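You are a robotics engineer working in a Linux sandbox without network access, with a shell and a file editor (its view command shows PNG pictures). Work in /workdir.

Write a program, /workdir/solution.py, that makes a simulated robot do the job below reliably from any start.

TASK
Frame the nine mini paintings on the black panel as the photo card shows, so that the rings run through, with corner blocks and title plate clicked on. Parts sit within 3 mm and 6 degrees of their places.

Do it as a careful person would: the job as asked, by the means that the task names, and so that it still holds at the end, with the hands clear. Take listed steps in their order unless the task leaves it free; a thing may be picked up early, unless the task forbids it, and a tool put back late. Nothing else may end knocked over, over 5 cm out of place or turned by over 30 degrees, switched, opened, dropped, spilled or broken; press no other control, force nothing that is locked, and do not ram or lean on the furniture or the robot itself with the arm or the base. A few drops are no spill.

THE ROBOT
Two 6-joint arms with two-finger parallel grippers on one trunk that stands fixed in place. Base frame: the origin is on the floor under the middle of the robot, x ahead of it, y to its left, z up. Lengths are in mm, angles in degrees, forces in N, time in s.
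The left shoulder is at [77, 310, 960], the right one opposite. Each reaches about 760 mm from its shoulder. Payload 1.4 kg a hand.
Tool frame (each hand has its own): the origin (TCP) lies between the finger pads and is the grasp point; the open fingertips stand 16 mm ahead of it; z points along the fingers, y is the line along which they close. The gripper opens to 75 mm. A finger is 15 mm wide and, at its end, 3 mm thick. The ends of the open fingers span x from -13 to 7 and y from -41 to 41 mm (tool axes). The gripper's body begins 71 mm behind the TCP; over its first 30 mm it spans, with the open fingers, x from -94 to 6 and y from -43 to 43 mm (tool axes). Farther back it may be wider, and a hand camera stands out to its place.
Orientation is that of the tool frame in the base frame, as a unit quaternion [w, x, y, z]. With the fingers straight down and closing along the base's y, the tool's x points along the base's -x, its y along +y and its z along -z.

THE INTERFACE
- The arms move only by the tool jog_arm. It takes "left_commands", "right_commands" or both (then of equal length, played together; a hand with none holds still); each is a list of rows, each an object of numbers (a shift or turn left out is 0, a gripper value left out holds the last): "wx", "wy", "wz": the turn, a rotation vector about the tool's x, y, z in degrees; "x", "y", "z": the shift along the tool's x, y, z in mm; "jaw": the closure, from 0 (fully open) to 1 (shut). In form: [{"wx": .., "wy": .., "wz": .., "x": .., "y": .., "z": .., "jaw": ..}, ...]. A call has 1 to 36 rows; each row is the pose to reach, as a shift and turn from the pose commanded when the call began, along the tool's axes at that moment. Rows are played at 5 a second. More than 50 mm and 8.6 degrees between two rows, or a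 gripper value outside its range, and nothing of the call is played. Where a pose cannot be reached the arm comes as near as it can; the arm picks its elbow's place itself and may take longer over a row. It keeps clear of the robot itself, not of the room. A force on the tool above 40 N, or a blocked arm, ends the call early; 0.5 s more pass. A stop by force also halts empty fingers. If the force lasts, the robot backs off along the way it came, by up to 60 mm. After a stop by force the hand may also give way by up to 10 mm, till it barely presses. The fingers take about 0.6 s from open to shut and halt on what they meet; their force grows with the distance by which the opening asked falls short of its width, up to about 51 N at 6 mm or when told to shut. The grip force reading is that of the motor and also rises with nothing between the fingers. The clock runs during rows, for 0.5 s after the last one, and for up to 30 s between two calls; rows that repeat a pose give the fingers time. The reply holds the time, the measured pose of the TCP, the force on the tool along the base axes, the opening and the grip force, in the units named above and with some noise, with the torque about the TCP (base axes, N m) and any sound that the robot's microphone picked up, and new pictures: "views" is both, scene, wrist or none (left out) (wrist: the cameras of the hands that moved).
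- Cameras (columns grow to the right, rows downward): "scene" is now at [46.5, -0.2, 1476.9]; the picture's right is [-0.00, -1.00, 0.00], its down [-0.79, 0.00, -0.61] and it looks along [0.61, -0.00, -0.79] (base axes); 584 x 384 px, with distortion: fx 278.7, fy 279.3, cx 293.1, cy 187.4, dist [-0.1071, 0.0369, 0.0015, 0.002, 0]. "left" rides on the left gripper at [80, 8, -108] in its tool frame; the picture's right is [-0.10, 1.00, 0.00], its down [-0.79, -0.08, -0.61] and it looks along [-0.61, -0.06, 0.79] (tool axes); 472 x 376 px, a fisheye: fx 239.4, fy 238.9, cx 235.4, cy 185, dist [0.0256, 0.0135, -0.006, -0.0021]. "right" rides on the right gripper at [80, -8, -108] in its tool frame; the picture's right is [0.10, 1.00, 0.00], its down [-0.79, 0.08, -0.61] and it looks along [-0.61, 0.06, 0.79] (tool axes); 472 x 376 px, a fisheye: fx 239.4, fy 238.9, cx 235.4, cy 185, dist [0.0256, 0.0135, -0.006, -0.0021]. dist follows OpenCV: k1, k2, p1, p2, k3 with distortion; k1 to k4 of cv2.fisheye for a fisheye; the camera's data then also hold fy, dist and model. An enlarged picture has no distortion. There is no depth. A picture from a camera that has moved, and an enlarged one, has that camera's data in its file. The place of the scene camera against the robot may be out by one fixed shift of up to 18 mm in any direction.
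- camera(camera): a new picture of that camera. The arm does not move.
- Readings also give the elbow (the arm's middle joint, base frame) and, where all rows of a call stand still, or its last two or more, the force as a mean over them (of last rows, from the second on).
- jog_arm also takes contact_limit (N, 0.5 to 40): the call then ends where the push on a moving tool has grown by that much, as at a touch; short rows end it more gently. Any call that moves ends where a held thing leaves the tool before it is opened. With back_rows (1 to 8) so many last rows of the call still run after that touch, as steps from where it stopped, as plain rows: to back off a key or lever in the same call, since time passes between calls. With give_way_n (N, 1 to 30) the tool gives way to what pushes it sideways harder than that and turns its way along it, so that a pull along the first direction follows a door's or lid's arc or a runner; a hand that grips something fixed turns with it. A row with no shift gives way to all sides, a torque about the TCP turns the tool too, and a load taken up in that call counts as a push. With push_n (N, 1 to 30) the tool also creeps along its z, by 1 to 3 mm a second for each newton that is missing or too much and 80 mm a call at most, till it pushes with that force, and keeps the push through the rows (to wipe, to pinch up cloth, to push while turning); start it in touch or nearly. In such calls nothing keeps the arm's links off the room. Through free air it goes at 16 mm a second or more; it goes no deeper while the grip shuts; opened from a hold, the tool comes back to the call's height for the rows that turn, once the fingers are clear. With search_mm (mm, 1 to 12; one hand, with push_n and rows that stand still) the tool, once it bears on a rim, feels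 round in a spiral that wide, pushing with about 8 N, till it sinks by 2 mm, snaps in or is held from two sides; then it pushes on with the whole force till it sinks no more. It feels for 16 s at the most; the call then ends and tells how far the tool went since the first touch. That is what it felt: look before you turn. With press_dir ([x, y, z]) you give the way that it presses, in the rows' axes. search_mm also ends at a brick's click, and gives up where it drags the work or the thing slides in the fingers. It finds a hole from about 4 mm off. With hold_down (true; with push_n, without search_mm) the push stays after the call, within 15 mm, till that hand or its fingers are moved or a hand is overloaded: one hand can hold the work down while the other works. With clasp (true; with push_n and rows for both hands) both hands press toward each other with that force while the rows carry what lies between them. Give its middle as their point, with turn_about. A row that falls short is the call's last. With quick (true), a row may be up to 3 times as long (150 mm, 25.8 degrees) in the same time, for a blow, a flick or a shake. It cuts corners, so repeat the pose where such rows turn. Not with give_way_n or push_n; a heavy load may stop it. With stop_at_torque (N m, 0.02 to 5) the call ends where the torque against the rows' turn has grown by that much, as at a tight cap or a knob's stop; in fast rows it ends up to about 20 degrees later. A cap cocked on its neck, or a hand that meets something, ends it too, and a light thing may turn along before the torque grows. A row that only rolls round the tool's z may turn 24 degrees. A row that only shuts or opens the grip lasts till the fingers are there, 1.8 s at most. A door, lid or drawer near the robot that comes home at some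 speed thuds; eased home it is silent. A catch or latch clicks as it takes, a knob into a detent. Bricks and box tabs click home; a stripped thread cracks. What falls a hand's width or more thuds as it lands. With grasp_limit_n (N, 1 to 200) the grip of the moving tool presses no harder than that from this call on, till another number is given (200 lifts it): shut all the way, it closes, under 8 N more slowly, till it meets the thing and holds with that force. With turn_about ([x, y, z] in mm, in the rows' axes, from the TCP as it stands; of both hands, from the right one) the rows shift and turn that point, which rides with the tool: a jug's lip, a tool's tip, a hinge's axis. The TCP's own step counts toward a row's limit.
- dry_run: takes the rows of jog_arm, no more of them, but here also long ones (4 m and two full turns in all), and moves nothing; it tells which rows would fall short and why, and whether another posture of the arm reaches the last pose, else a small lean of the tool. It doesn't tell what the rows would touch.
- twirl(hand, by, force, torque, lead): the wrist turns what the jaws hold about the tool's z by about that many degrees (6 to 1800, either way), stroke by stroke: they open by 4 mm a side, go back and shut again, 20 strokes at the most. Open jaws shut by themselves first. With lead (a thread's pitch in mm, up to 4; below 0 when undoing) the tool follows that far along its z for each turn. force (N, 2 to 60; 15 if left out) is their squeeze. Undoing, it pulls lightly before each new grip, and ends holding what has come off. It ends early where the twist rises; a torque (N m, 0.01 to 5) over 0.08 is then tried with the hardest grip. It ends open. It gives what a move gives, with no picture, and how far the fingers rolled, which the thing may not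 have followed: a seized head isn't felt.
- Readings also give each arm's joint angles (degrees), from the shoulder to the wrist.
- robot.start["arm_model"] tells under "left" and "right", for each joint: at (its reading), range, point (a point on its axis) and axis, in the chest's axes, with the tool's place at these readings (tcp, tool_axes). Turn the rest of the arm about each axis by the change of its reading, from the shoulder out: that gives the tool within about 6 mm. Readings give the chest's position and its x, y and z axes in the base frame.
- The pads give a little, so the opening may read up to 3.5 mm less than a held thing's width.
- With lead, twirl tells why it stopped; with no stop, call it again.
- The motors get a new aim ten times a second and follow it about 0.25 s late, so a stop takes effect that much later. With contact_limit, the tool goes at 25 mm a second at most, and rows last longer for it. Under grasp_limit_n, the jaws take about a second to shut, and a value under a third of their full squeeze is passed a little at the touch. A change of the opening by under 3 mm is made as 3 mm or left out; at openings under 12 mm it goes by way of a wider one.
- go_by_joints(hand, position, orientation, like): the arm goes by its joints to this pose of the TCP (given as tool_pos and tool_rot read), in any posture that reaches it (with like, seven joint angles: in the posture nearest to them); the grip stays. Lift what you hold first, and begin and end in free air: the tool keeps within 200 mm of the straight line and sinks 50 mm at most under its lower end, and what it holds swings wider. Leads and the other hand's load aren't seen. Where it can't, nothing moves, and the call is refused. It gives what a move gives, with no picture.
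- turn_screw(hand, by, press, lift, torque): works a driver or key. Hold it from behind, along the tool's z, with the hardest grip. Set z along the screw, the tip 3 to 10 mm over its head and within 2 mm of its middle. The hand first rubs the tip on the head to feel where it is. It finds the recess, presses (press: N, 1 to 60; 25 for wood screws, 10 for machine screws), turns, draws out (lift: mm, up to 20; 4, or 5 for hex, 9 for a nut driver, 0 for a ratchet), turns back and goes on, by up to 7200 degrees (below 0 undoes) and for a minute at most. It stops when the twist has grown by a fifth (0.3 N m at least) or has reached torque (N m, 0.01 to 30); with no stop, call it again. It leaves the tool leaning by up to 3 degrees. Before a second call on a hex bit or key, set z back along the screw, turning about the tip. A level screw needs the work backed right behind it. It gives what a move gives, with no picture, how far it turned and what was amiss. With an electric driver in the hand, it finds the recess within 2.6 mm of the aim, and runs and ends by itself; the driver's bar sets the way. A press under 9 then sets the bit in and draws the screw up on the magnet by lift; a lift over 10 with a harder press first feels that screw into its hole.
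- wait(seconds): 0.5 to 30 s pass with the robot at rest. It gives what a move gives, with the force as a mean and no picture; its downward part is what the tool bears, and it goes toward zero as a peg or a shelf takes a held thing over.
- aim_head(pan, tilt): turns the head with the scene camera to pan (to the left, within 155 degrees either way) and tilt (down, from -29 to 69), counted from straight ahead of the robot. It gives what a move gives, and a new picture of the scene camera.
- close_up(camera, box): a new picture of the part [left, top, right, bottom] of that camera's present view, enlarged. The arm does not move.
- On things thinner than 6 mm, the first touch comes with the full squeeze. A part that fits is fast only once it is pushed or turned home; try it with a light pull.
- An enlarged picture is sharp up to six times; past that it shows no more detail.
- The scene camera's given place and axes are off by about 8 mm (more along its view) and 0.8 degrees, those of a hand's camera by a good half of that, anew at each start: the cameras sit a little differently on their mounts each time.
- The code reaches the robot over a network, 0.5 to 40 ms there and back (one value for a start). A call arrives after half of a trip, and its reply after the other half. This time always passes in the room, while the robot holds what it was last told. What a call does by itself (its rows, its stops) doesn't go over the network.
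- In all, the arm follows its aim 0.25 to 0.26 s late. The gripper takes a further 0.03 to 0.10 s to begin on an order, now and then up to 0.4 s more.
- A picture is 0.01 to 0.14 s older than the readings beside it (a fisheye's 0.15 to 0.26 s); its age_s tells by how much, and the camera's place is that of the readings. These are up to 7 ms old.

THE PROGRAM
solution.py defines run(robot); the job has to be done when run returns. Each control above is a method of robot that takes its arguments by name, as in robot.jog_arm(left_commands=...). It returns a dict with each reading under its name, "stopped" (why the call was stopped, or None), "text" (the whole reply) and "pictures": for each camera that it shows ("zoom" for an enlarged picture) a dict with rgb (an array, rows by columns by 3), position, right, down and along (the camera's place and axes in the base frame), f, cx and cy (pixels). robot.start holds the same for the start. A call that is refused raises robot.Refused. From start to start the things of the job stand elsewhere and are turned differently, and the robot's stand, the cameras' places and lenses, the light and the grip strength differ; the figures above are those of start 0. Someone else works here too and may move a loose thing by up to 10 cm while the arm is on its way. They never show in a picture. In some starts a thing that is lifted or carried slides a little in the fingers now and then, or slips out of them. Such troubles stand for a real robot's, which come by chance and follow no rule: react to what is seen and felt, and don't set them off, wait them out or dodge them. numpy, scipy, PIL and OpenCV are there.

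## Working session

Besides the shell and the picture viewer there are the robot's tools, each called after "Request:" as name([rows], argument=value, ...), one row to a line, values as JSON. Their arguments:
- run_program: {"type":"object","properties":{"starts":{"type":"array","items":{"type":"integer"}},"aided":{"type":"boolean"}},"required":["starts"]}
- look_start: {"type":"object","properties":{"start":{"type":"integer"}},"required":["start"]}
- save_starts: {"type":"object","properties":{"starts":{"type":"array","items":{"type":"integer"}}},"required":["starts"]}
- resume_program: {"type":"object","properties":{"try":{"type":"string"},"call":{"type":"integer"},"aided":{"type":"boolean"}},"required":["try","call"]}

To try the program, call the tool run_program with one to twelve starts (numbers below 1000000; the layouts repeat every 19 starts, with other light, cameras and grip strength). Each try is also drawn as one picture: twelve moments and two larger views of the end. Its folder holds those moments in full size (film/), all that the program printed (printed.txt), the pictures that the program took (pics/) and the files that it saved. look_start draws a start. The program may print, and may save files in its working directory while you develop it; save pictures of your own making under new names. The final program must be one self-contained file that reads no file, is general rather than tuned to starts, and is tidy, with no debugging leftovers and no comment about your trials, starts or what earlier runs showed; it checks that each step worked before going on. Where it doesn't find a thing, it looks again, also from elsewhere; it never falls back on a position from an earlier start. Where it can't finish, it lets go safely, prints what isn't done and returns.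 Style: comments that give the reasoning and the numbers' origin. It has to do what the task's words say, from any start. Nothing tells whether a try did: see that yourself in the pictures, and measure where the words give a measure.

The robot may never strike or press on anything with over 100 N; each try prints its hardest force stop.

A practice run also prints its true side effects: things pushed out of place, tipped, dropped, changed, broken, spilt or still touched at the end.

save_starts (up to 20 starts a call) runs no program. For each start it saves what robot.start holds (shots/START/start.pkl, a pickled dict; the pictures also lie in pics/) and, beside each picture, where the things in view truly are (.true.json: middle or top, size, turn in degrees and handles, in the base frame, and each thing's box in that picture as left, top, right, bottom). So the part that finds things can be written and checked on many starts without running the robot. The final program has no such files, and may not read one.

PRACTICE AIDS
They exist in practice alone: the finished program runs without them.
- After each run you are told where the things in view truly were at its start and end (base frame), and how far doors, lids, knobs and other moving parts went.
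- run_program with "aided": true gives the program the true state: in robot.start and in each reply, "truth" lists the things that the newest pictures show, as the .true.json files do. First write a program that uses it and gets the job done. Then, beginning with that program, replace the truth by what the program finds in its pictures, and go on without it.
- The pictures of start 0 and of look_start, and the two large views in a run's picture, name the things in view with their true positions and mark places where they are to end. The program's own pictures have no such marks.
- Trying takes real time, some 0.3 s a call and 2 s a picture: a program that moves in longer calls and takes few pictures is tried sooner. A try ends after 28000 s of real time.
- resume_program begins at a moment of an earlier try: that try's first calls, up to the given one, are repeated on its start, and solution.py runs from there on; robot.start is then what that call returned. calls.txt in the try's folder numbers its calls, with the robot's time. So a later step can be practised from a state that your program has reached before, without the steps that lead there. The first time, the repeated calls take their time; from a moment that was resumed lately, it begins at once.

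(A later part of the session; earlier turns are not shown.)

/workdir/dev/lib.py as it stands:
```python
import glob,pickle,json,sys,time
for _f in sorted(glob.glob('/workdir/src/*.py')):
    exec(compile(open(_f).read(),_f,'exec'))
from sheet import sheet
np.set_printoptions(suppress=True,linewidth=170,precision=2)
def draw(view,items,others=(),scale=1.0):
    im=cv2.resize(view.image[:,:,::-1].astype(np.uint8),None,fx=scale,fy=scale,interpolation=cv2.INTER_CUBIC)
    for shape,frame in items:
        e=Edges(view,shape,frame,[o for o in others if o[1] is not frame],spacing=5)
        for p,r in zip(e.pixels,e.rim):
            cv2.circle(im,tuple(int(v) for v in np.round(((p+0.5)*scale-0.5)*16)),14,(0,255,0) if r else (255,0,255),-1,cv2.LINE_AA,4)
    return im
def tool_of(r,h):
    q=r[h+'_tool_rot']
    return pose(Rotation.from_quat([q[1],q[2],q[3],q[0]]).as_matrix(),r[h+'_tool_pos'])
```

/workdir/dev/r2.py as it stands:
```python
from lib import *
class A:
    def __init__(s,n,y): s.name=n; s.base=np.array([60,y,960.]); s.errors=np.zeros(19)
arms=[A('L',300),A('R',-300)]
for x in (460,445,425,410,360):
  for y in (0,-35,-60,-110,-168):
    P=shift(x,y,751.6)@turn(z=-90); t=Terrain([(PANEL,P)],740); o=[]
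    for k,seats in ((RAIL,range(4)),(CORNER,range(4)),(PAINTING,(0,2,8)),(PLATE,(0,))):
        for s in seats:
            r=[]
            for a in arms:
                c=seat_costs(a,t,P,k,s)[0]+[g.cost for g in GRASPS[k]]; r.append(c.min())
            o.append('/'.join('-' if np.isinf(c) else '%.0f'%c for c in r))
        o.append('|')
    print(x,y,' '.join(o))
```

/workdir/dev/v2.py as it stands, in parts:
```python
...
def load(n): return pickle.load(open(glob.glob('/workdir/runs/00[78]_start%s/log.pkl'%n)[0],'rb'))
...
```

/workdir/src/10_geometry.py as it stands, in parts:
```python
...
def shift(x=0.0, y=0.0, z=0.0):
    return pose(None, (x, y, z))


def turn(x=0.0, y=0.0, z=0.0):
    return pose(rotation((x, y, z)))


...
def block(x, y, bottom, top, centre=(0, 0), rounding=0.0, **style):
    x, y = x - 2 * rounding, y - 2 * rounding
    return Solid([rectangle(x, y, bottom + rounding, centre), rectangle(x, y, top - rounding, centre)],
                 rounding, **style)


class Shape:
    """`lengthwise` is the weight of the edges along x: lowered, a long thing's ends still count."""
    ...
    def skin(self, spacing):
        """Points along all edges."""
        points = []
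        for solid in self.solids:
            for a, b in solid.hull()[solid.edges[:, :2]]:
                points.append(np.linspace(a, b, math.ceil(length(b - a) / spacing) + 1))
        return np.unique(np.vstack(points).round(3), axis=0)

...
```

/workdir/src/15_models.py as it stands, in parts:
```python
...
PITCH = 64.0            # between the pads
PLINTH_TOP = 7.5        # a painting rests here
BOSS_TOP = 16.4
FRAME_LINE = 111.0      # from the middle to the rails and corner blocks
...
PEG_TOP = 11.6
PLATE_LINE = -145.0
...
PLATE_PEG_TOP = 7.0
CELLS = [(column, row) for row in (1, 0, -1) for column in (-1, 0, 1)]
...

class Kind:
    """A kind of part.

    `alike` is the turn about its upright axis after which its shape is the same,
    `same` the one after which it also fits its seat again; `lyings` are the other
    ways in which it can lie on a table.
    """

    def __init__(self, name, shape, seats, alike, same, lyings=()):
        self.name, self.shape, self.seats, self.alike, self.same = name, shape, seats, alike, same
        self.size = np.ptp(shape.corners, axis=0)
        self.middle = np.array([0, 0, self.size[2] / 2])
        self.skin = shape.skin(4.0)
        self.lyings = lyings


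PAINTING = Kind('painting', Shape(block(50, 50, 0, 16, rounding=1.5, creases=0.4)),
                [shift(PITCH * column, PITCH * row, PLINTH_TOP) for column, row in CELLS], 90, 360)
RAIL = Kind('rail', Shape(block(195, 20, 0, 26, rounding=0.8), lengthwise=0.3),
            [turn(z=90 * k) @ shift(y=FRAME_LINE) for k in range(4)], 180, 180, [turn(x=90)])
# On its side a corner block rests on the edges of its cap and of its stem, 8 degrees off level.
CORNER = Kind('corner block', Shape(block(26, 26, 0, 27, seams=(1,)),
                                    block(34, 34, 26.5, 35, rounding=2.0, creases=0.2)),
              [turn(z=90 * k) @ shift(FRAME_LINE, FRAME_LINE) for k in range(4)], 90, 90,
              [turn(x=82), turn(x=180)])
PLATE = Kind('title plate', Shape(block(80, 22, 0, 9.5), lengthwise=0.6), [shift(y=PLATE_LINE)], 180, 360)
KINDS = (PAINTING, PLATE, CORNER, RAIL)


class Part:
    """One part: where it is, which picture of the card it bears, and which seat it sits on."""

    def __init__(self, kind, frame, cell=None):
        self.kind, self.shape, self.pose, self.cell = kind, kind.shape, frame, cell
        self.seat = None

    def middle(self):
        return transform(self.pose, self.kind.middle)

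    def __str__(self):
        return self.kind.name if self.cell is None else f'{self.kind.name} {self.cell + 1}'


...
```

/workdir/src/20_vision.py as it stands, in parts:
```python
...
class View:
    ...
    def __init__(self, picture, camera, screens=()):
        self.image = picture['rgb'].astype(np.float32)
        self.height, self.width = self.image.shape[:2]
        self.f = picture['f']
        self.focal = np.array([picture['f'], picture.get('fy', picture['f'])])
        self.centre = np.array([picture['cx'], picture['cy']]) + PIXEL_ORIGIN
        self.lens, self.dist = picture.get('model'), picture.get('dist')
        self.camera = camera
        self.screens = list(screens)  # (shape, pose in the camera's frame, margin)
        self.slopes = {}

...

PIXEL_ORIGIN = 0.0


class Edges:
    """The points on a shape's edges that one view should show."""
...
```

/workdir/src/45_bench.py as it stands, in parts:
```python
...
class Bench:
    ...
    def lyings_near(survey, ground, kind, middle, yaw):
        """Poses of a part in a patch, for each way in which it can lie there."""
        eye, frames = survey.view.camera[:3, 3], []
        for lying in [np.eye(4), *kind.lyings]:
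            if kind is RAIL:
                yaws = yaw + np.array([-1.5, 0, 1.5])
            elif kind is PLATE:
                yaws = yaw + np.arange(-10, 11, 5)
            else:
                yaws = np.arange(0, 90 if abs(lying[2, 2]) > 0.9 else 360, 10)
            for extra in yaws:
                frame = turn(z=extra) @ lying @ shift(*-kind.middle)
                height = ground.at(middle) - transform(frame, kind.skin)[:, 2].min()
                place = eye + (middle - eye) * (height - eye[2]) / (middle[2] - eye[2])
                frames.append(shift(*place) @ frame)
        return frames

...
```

View /workdir/start0/pics/000_scene.png

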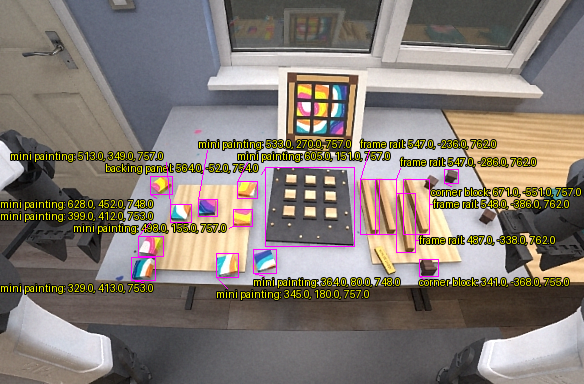

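View /workdir/view/o0.png

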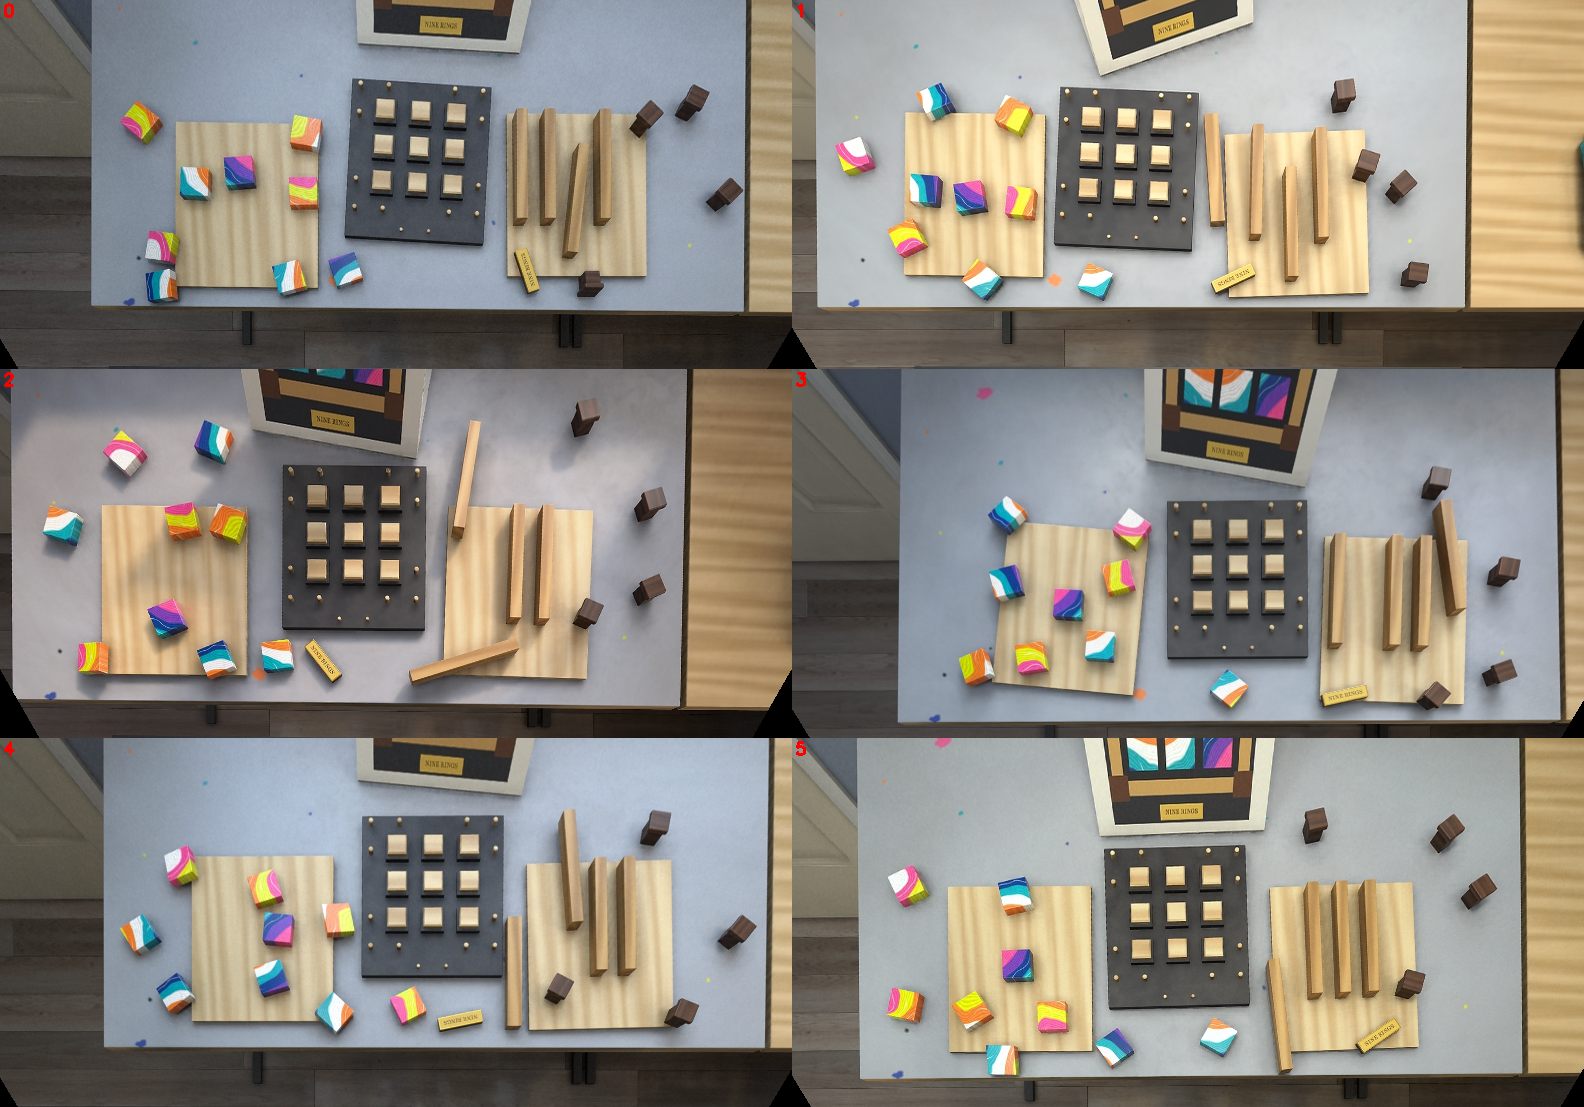

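View /workdir/view/o1.png

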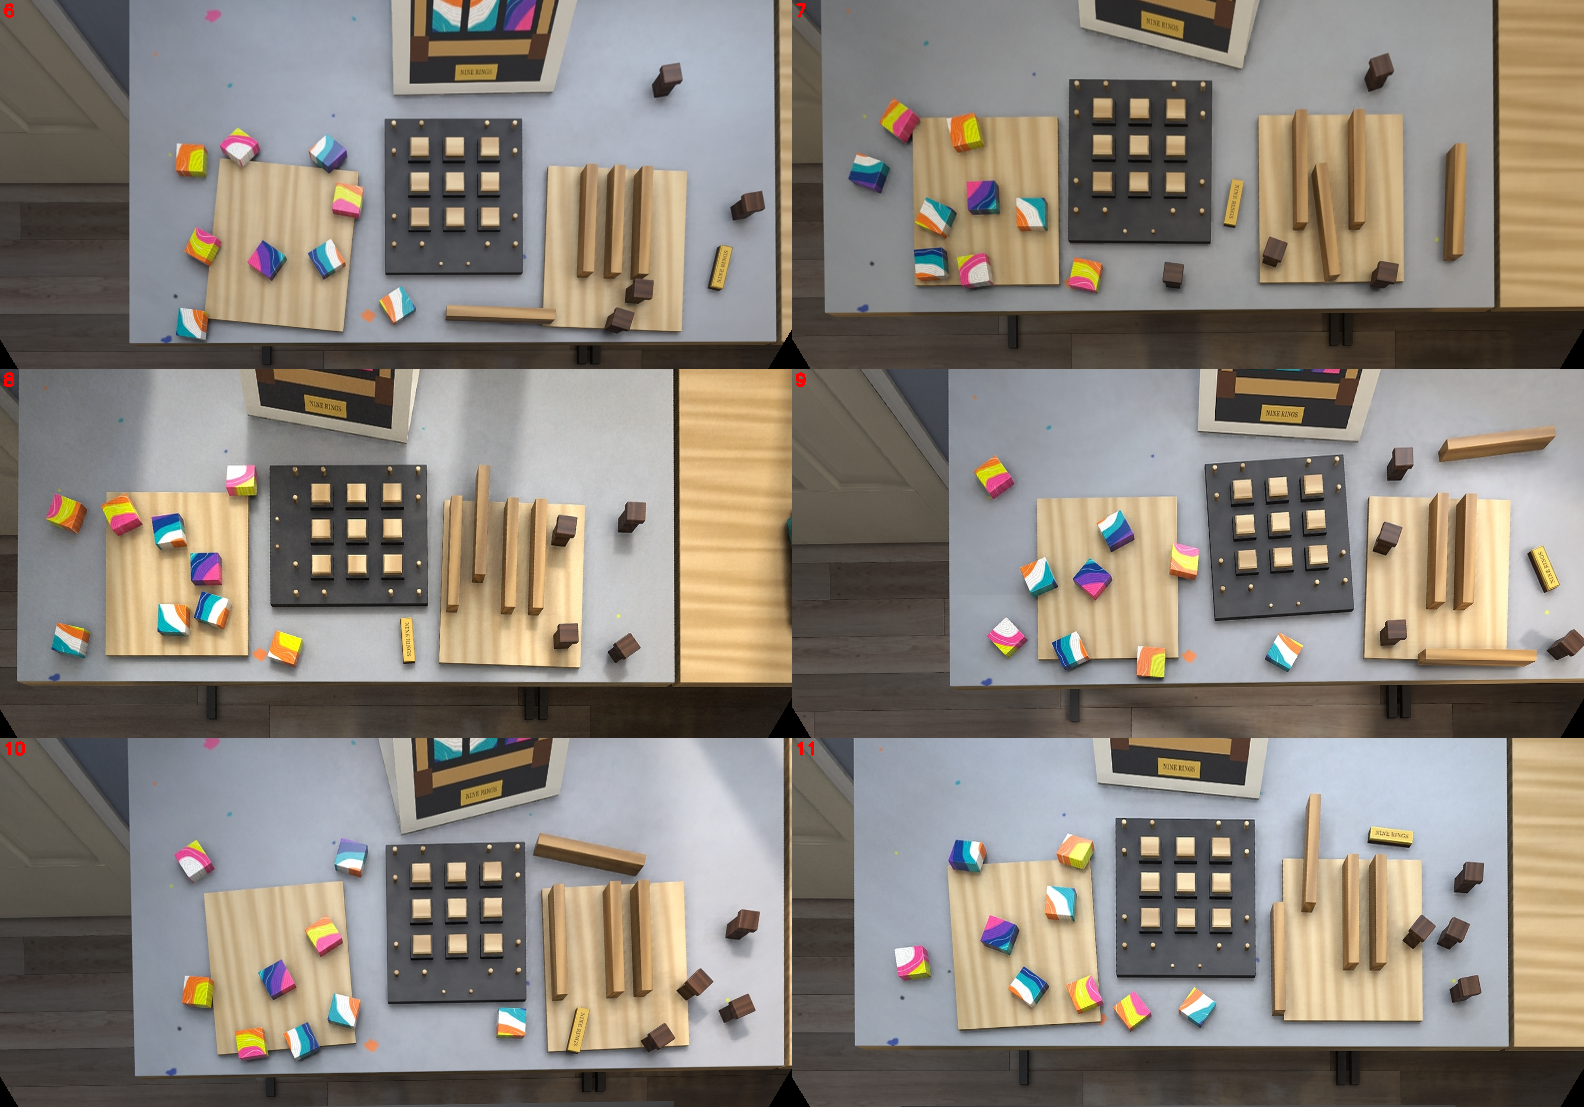

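View /workdir/view/o2.png

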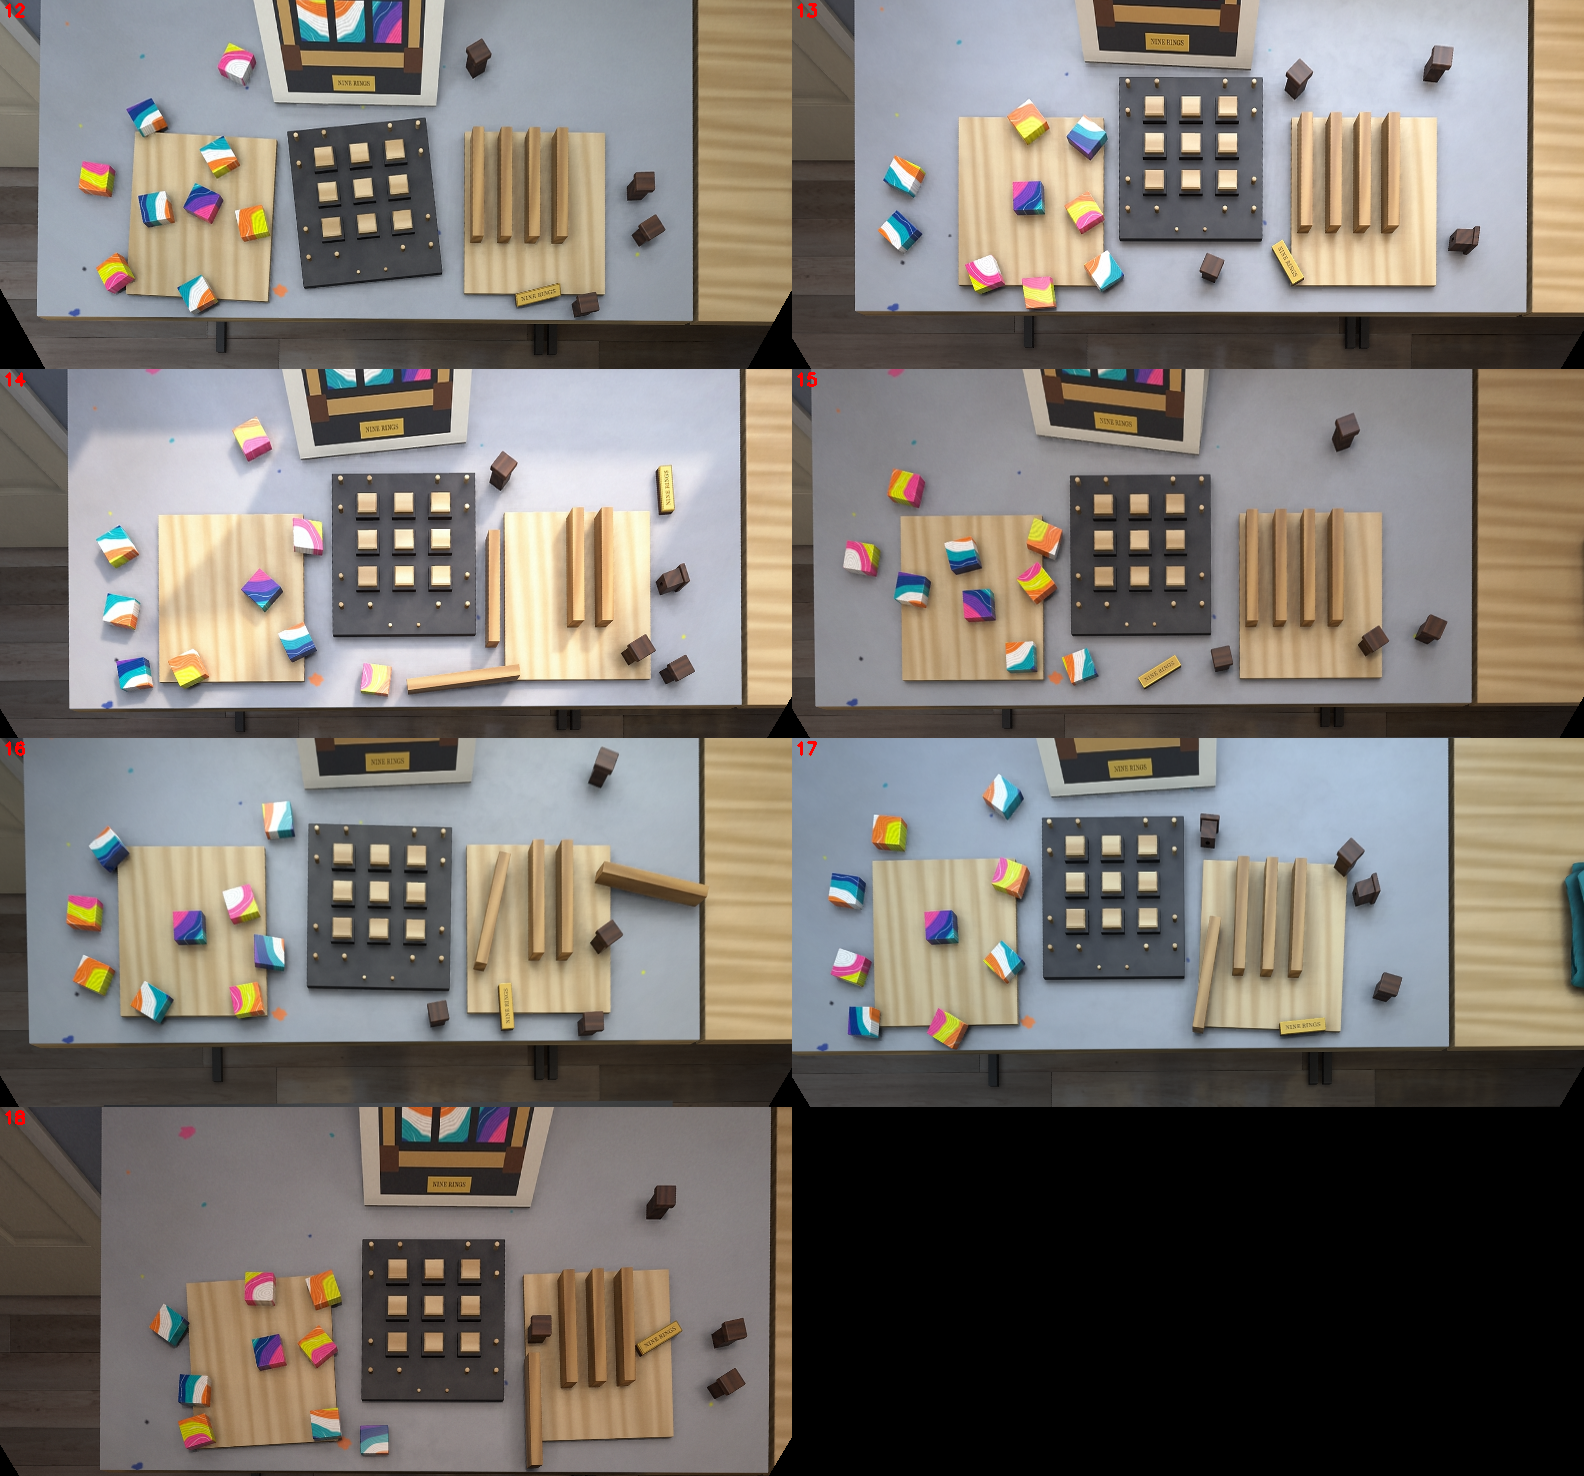

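```bash
cd /workdir && python3 - <<'E'
import pickle,glob
for f in sorted(glob.glob('runs/00[3-6]*/log.pkl')):
    L=pickle.load(open(f,'rb'))
    print(f,len(L['log']))
    seen=set()
    for e in L['log']:
        r=e['reply']
        if r.get('stopped') and r['stopped'][:25] not in seen:
            seen.add(r['stopped'][:25]); print('  ',e['name'],{k:v for k,v in e['args'].items() if 'commands' not in k},r['stopped'])
        for k,p in r.get('pictures',{}).items():
            if (k,p['rgb'].shape) not in seen and len(seen)<6: seen.add((k,p['rgb'].shape)); print('  pic',k,p['rgb'].shape,e['args'].get('box'),round(p['f']))
e=[e for e in L['log'] if e['name']=='jog_arm'][-1]
print(list(e['reply'].keys())); print(e['reply']['text'][:1500])
E
cat runs/006_start0/printed.txt | cut -c1-220 | head -70; cd dev; python3 r2.py
```

```text
runs/004_start0/log.pkl 120
  pic scene (384, 584, 3) None 279
  pic zoom (385, 584, 3) [240, 136, 450, 276] 740
  pic right (376, 472, 3) None 239
  pic zoom (472, 472, 3) [100, 0, 372, 250] 294
runs/005_start0/log.pkl 31
  pic zoom (385, 584, 3) [392, 241, 458, 285] 2277
  pic zoom (472, 472, 3) [160, 40, 310, 190] 644
runs/006_start0/log.pkl 71
  pic zoom (472, 472, 3) [138, 143, 335, 233] 536
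  pic right (376, 472, 3) None 239
   jog_arm {'contact_limit': 6} stopped in row 4 (left hand): the force on the tool changed by as much as was asked; the commanded pose now lies on the row's line, as far along as the tool got
  pic left (376, 472, 3) None 239
   jog_arm {'contact_limit': 6} stopped in row 4 (right hand): the force on the tool changed by as much as was asked; the commanded pose now lies on the row's line, as far along as the tool got
  pic scene (384, 584, 3) None 279
['stopped', 'text', 'clock', 'left_tool_pos', 'left_tool_rot', 'left_wrist_force', 'left_moment', 'left_grip_width', 'left_gripper_force', 'left_joint angles', 'left_elbow', 'right_tool_pos', 'right_tool_rot', 'right_wrist_force', 'right_moment', 'right_grip_width', 'right_gripper_force', 'right_joint angles', 'right_elbow', "right joints allow a turn about the tool's z of", 'chest position', 'chest axes', 'head pan, tilt', 'pictures']
clock: 104.5
left_tool_pos: [306.8, 400.1, 900.8]
left_tool_rot: [0.029, -0.019, 0.999, 0.007]
left_wrist_force: [-0.6, -0.1, 1.0]
left_moment: [0.04, -0.01, -0.03]
left_grip_width: 74.7
left_gripper_force: 0.1
left_joint angles: [-19.4, 7.4, 0.0, 114.5, 54.7, 89.7, -17.3]
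left_elbow: [111.0, 318.1, 1221.9]
right_tool_pos: [298.5, -395.3, 902.7]
right_tool_rot: [-0.014, 0.018, 1.0, -0.012]
right_wrist_force: [0.0, -0.3, -0.1]
right_moment: [-0.03, 0.0, -0.01]
right_grip_width: 59.8
right_gripper_force: 0.0
right_joint angles: [-18.0, 9.6, 0.0, 112.3, 59.2, 91.8, -15.8]
right_elbow: [121.0, -320.1, 1220.1]
right joints allow a turn about the tool's z of: [140.0, -100.0]
chest position: [0.1, 0.1, 960.1]
chest axes: [[1.0, 0.0, 0.0], [0.0, 1.0, 0.0], [0.0, 0.0, 1.0]]
head pan, tilt: [-0.1, 52.1]
 left tool [359.   59.2 871.2] lag [-1.   -0.8   1.2  -0.23  0.    0.  ] F [ 1.   0.1 -0.1] w 75.1 0.0 None t 2.9 []
mount left 75 [-4.36  1.03  2.36 -0.26  0.55  0.07] 0.67
mount left 24 [-4.11  0.52  3.97 -0.3  -0.14 -0.17] 0.6
fix 0.81 698 [-4.62 10.42 -5.59  2.43  2.65 -2.42] [0.17 0.27 0.34 0.1  0.1  0.07]
 right tool [ 359.1 -119.8  871.5] lag [-0.9   0.2   1.5   0.23  0.    0.23] F [-2.3 -0.5  0.7] w 75.1 0.0 None t 13.1 []
mount right 75 [-8.65 -0.69  1.72  0.16  0.46 -0.13] 0.62
mount right 24 [-8.35 -0.38  2.5   0.14 -0.1   0.04] 0.58
fix 0.78 888 [-2.96  0.86  0.89  1.49 -0.79  2.34] [0.14 0.28 0.25 0.11 0.09 0.06]
find [0.83, 0.6, 0.47] 190 [-6.45  0.85 -3.41 -1.03 -1.06 -0.35] [0.09 0.12 0.19 0.31 0.44 0.15]
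find [0.83, 0.54, 0.54] 200 [-0.81 -0.   -0.53  1.67  0.91 -0.58] [0.07 0.11 0.16 0.27 0.35 0.14]
down left tool [355.39  80.04 756.09] lag [-1.33 -0.61  1.05 -0.16 -0.05 -0.07] F [-0.6 -0.8  2.3] w 74.9 0.1 None t 27.1 []
grip left tool [355.28  80.14 755.98] lag [-1.43 -0.51  0.95 -0.25  0.01 -0.07] F [0.4 0.  1.8] w 49.7 23.0 None t 28.9 []
up left tool [355.76  81.41 822.63] lag [-0.92  0.76 -2.51  0.29  0.2  -0.06] F [-1.1  0.3 -1.7] w 49.7 23.2 None t 30.2 []
find [0.89, 0.8, 0.64] 168 [ 0.11 -1.04  2.67  0.13  0.58  0.11] [0.14 0.12 0.15 0.27 0.46 0.28]
show left tool [327.17  49.39 989.24] lag [ 2.18 -0.62 -0.71  0.05 -0.33  0.27] F [-0.5  0.2  1. ] w 49.7 23.4 None t 33.6 []
put left tool [386.87 281.35 763.33] lag [0. 0. 0. 0. 0. 0.] F [0.1 0.1 0.9] w 49.7 23.3 stopped in row 4 (left hand): the force on the tool changed by as much as was asked; the commanded pose now lies on the row's line,
find [0.85, 0.91, 0.81] 116 [ 3.09 -1.11 -6.3  -0.86 -1.26 -0.01] [0.27 0.15 1.81 0.91 1.11 0.12]
find [0.85, 0.85, 0.81] 99 [1.14 0.08 0.71 0.04 0.74 0.22] [0.22 0.97 1.19 2.23 1.08 0.12]
down right tool [ 461.96 -335.74  769.52] lag [ 0.82 -0.11  0.43 -0.03  0.08 -0.26] F [ 1.   0.2 -0.4] w 50.0 0.1 None t 61.6 []
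grip right tool [ 461.96 -335.33  769.12] lag [ 0.82  0.29  0.03 -0.15  0.09 -0.15] F [-0.6 -0.5  0.6] w 19.8 23.7 None t 63.5 []
up right tool [ 461.79 -335.71  835.73] lag [ 0.63 -0.09 -3.35 -0.14  0.21 -0.15] F [-0.4  0.5 -1.3] w 19.8 24.4 None t 64.8 []
find [0.93, 0.94, 0.92] 51 [-3.06 -0.13  2.77 -1.97  1.59  0.18] [0.16 0.43 6.6  3.47 1.11 0.22]
show right tool [322.91 -51.69 988.49] lag [-2.15 -1.69 -1.49 -0.32  0.61  0.2 ] F [ 0.7 -0.9 -0.5] w 19.8 24.0 None t 68.8 []
put right tool [ 461.67 -335.74  769.65] lag [0. 0. 0. 0. 0. 0.] F [-1.1  0.  -0.2] w 19.8 24.0 stopped in row 4 (right hand): the force on the tool changed by as much as was asked; the commanded pose now lies on the row
fix 0.8 826 [-1.6  -1.57 -2.34  0.12 -0.1   0.26] [0.12 0.15 0.14 0.08 0.07 0.05]
fix 0.78 762 [ 0.77 -0.52  0.78 -0.16 -0.19 -0.19] [0.09 0.1  0.11 0.07 0.07 0.05]
plinth right tool [ 503.85 -112.94  768.  ] lag [-0.85 -0.2   0.48 -0.32  0.05 -0.37] F [-1.3 -1.4  1.9] w 61.4 0.0 None t 92.1 []
grip right tool [ 503.85 -112.48  767.94] lag [-0.85  0.2   0.38 -0.12 -0.08 -0.23] F [-1.6 -1.7  2.4] w 41.8 40.3 None t 93.4 []
drag right tool [ 494.84 -111.22  768.2 ] lag [15.11  1.65  0.37  0.04 -3.58 -0.48] F [6.1 1.2 0.4] w 41.8 40.4 None t 94.9 []
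drag right tool [ 459.85 -112.6   767.87] lag [ 5.14  0.24  0.22  0.11 -1.44 -0.98] F [4.4 0.8 0. ] w 41.8 40.1 None t 96.8 []
drag right tool [ 423.94 -114.74  768.93] lag [-5.76 -1.84  1.56 -0.25  1.67 -0.39] F [ 4.3 -0.9 -0.2] w 41.8 40.4 None t 98.4 []
drag right tool [ 401.71 -113.21  768.81] lag [-3.   -0.25  1.39  0.    1.15 -0.47] F [ 3.1  0.7 -2.2] w 41.8 40.4 None t 99.7 []
460 0 4/4 0/3 0/0 3/0 | -/1 1/- 0/1 1/0 | 1/4 4/1 0/0 | 0/0 |
460 -35 5/3 0/2 0/0 5/0 | -/1 2/- 0/0 1/0 | 1/3 -/0 1/0 | 0/0 |
460 -60 6/2 0/1 0/0 8/0 | -/1 2/- 0/0 2/0 | 2/2 -/0 2/0 | 0/0 |
460 -110 9/2 0/0 0/0 -/0 | -/1 4/4 0/0 4/0 | 3/1 -/0 3/0 | 0/0 |
460 -168 -/1 1/0 1/0 -/0 | -/1 -/2 0/0 -/0 | -/0 -/0 -/0 | 1/0 |
445 0 3/3 0/2 0/0 2/0 | -/0 0/- 0/0 0/0 | 1/4 4/1 0/0 | 0/0 |
445 -35 4/2 0/1 0/0 5/0 | -/0 1/- 0/0 1/0 | 1/2 6/0 1/0 | 0/0 |
445 -60 6/1 0/1 0/0 7/0 | -/0 1/7 0/0 2/0 | 1/2 -/0 1/0 | 0/0 |
445 -110 -/1 0/0 0/0 9/0 | -/0 3/3 0/0 4/0 | 3/1 -/0 3/0 | 0/0 |
445 -168 -/0 1/0 1/0 -/0 | -/0 -/1 0/0 -/0 | 7/0 -/0 -/0 | 1/0 |
425 0 3/3 0/2 0/0 2/0 | -/0 0/- 0/0 0/0 | 0/3 3/0 0/0 | 0/0 |
425 -35 5/2 0/1 0/0 4/0 | -/0 1/- 0/0 1/0 | 1/2 4/0 0/0 | 0/0 |
425 -60 6/1 0/0 0/0 6/0 | -/0 1/5 0/0 1/0 | 1/1 -/0 1/0 | 0/0 |
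425 -110 9/1 0/0 0/0 8/0 | -/0 3/3 0/0 3/0 | 2/0 -/0 2/0 | 0/0 |
425 -168 -/0 1/0 1/0 -/0 | -/0 5/1 0/0 -/0 | 5/0 -/0 5/0 | 1/0 |
410 0 2/2 0/1 0/0 1/0 | -/0 0/- 0/0 0/0 | 0/2 2/0 0/0 | 0/0 |
410 -35 4/1 0/1 0/0 3/0 | -/0 1/5 0/0 1/0 | 0/1 4/0 0/0 | 0/0 |
410 -60 5/1 0/0 0/0 5/0 | -/0 1/4 0/0 1/0 | 1/1 5/0 1/0 | 0/0 |
410 -110 7/0 0/0 0/0 7/0 | -/0 2/2 0/0 3/0 | 2/0 -/0 2/0 | 0/0 |
410 -168 -/0 0/0 1/0 -/0 | -/0 4/1 0/0 -/0 | 4/0 -/0 4/0 | 1/0 |
360 0 0/0 0/0 0/0 0/0 | 5/0 0/5 0/0 0/0 | 0/1 1/0 0/0 | 0/0 |
360 -35 1/0 0/0 0/0 2/0 | -/0 0/3 0/0 0/0 | 0/0 2/0 0/0 | 0/0 |
360 -60 2/0 0/0 0/0 3/0 | -/0 0/2 0/0 0/0 | 0/0 2/0 0/0 | 0/0 |
360 -110 3/0 0/0 0/0 6/0 | -/0 1/1 0/0 2/0 | 0/0 5/0 1/0 | 0/0 |
360 -168 6/0 0/0 0/0 -/0 | -/0 2/0 0/0 5/0 | 2/0 -/0 3/0 | 0/0 |
```

```bash
cd /workdir && python3 - <<'E'
import re
p='src/15_models.py'; s=open(p).read()
old=s[s.index('class Kind:'):s.index('class Part:')]
new='''class Kind:
    """A kind of part.

    `same` is the turn about its upright axis after which it fits its seat again;
    `entry` how high the boss or peg stands over that seat. `lyings` are the other
    ways in which it can lie; `drops` the ways to let go of it and how it then lies.
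    """

    def __init__(self, name, shape, seats, same, entry, squeeze, clicks=False, lyings=(), drops=()):
        self.name, self.shape, self.seats, self.same = name, shape, seats, same
        self.entry, self.squeeze, self.clicks = entry, squeeze, clicks
        self.size = np.ptp(shape.corners, axis=0)
        self.middle = np.array([0, 0, self.size[2] / 2])
        self.skin = shape.skin(4.0)
        self.lyings = [turn(x=angle) for angle in (0, *lyings)]
        self.drops = [(turn(x=held), turn(x=rest)) for held, rest in ((0, 0), *drops)]


PAINTING = Kind('painting', Shape(block(50, 50, 0, 16, rounding=1.5, creases=0.4)),
                [shift(PITCH * column, PITCH * row, PLINTH_TOP) for column, row in CELLS],
                same=360, entry=BOSS_TOP - PLINTH_TOP, squeeze=25)
# A rail, 20 wide and 26 high, falls back on its foot from a lean of under atan(20 / 26) = 38 degrees.
RAIL = Kind('rail', Shape(block(195, 20, 0, 26, rounding=0.8), lengthwise=0.3),
            [turn(z=90 * k) @ shift(y=FRAME_LINE) for k in range(4)],
            same=180, entry=PEG_TOP, squeeze=40, lyings=[90], drops=[(29, 0), (90, 90), (130, 90)])
# On its side a corner block rests on the edges of its cap and of its stem, 8 degrees off level.
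CORNER = Kind('corner block', Shape(block(26, 26, 0, 27, seams=(1,)),
                                    block(34, 34, 26.5, 35, rounding=2.0, creases=0.2)),
              [turn(z=90 * k) @ shift(FRAME_LINE, FRAME_LINE) for k in range(4)],
              same=90, entry=PEG_TOP, squeeze=30, clicks=True, lyings=[82, 180], drops=[(82, 82)])
PLATE = Kind('title plate', Shape(block(80, 22, 0, 9.5), lengthwise=0.6), [shift(y=PLATE_LINE)],
             same=360, entry=PLATE_PEG_TOP, squeeze=30, clicks=True)
KINDS = (PAINTING, PLATE, CORNER, RAIL)


'''
s=s.replace(old,new); open(p,'w').write(s)
p='src/45_bench.py'; s=open(p).read()
s=s.replace("for lying in [np.eye(4), *kind.lyings]:","for lying in kind.lyings:")
open(p,'w').write(s)
p='src/20_vision.py'; s=open(p).read()
s=s.replace(" + PIXEL_ORIGIN","").replace("PIXEL_ORIGIN = 0.0\n\n\n","")
open(p,'w').write(s)
E
cat dev/r1.py; cat dev/dims.py; cat dev/sheet.py; ls runs/005_start0/pics | head -40
```

```text
from lib import *
BN=pickle.load(open('benches.pkl','rb')); K={k.name:k for k in KINDS}
bases={'L':np.array([60,300,960.]),'R':np.array([60,-300,960.])}
def grasps(kind):
    out=[]
    q,dmax,floor,offs,turns={PAINTING:(9.5,7,3,(-17,0,17),(0,90,180,270)),RAIL:(19,8,8,(-85,-60,-30,0,30,60,85),(0,180)),CORNER:(30.75,9,0,(-11,0,11),(0,90,180,270)),PLATE:(6,5,2,(-30,0,30),(0,180))}[kind]
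    for t in turns:
        for lean in range(-65,66,5):
            a=math.radians(lean); d=min(dmax,(q-floor-6.5*abs(math.sin(a)))/math.cos(a))
            for o in offs:
                out.append((turn(z=t)@shift(o,0,q)@turn(y=180-lean)@shift(1,0,d-16),lean,o))
    return out
G={k:grasps(k) for k in KINDS}
pts=gripper_points(50)
def clear(T,things,level):
    P=transform(T,pts); d=P[:,2]-level
    for sh,F in things: d=np.minimum(d,sh.distance(transform(inverse(F),P)))
    far=pts[:,2]<-30
    return min(d[far].min()-5,d[~far].min()-1)
if __name__=='__main__':
  for n,(W,panel,edge,boards,stand,level,parts) in BN.items():
    things=[(PANEL,W@panel)]+[(BOARD,W@b) for b in boards]+[(Shape(block(312,312,-40,4,(0,152))),W@stand)]; msg=[]
    for name,F,cell in parts:
        k=K[name]; F=W@F
        if F[2,2]<.5: msg.append('LYING %s %s'%(name[:4],F[:2,3].round())); continue
        best=(-99,)
        T=F@np.array([g[0] for g in G[k]])
        for h,b in bases.items():
            r=Posture(b,T).room
            for i in np.argsort(-r):
                if r[i]<best[0]: break
                if clear(T[i],things,740)>0: best=(r[i],h,G[k][i][1],G[k][i][2]); break
        if best[0]<12: msg.append('%s %s r%.0f %s'%(name[:4],F[:2,3].round(),best[0],best[1:]))
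    print(n,' | '.join(msg))
from lib import *
def fit_dims(make,P,keys,cases,iters=5,reach=(6,4,3,3,3),prior=(20,20,20,10,10,10)):
    """cases: dict(view,pose,others,[spread]) ; Gauss-Newton on shape parameters and poses"""
    for c in cases: c['p0']=c['pose'].copy()
    for it in range(iters):
        sh=make(P); N=len(keys)+6*len(cases); H=np.zeros((N,N)); g=np.zeros(N); rs=[]
        alt=[make({**P,k:P[k]+.02}) for k in keys]
        for i,c in enumerate(cases):
            v=c['view']; F=c['pose']; e=Edges(v,sh,F,c.get('others',()),spacing=3)
            if len(e.points)<5: continue
            R=reach[min(it,len(reach)-1)]
            off,cl=e.steps(R); b=(cl*np.exp(-.5*(off/R*1.5)**2)).argmax(1); r=np.arange(len(b)); w=cl[r,b]*e.weights; o=off[r,b]
            loc=transform(inverse(F),e.points); A,B=sh.ends[:,0],sh.ends[:,1]; d=B-A
            t=np.clip(((loc[:,None]-A)*d).sum(-1)/(d*d).sum(-1),0,1); D=np.abs(np.linalg.norm(A+t[...,None]*d-loc[:,None],axis=-1)-sh.style[:,0]); k=D.argmin(1); t=t[r,k]
            base=A[k]+t[:,None]*d[k]; rad=unit(loc-base); J=[]
            for a in alt:
                X=a.ends[k,0]+t[:,None]*(a.ends[k,1]-a.ends[k,0])+rad*a.style[k,:1]
                X0=base+rad*sh.style[k,:1]
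                J.append(((v.project(transform(F,X))-v.project(transform(F,X0)))*e.normals).sum(1)/.02)
            J=np.hstack([np.array(J).T,e.jacobian(F[:3,3])]); W=w/(1+(o/(R/3))**2)/4; idx=np.r_[np.arange(len(keys)),len(keys)+6*i+np.arange(6)]
            H[np.ix_(idx,idx)]+=J.T@(J*W[:,None]); g[idx]+=J.T@(W*o); rs.append(o[w>.3])
            pr=1/np.array(c.get('spread',prior),float)**2; H[idx[-6:],idx[-6:]]+=pr; g[idx[-6:]]-=pr*twist_between(c['p0'],F)
        C=np.linalg.inv(H+1e-2*np.eye(N)); d=C@g
        for k,x in zip(keys,d): P[k]+=x
        for i,c in enumerate(cases): c['pose']=nudged(c['pose'],d[len(keys)+6*i:][:6])
    print(round(np.median(abs(np.concatenate(rs))),2),{k:(round(float(P[k]),2),round(float(np.sqrt(C[i,i])),2)) for i,k in enumerate(keys)})
    return P
import cv2,numpy as np,sys
def sheet(ims,out,cols=4,size=None,labels=None):
    ims=[cv2.imread(i) if isinstance(i,str) else i for i in ims]
    if size: ims=[cv2.resize(i,None,fx=size/max(i.shape[:2]),fy=size/max(i.shape[:2]),interpolation=cv2.INTER_AREA if size<max(i.shape[:2]) else cv2.INTER_CUBIC) for i in ims]
    H=max(i.shape[0] for i in ims); W=max(i.shape[1] for i in ims)
    cols=min(cols,len(ims)); rows=-(-len(ims)//cols)
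    o=np.zeros((rows*H,cols*W,3),np.uint8)
    for k,i in enumerate(ims):
        y,x=k//cols*H,k%cols*W
        o[y:y+i.shape[0],x:x+i.shape[1]]=i
        cv2.putText(o,str(labels[k] if labels else k),(x+3,y+16),0,0.55,(0,0,255),2)
    cv2.imwrite(out,o)
if __name__=='__main__':
    sheet(sys.argv[4:],sys.argv[1],int(sys.argv[2]),int(sys.argv[3]) or None,[f.split('/')[-1][:-4] for f in sys.argv[4:]])
000_left.json
000_left.png
000_right.json
000_right.png
000_scene.json
000_scene.png
001_zoom.json
001_zoom.png
002_zoom.json
002_zoom.png
003_zoom.json
003_zoom.png
004_zoom.json
004_zoom.png
005_zoom.json
005_zoom.png
007_zoom.json
007_zoom.png
010_zoom.json
010_zoom.png
015_zoom.json
015_zoom.png
016_zoom.json
016_zoom.png
018_zoom.json
018_zoom.png
019_zoom.json
019_zoom.png
022_zoom.json
022_zoom.png
025_zoom.json
025_zoom.png
026_zoom.json
026_zoom.png
027_zoom.json
027_zoom.png
030_zoom.json
030_zoom.png
031_zoom.json
031_zoom.png
```

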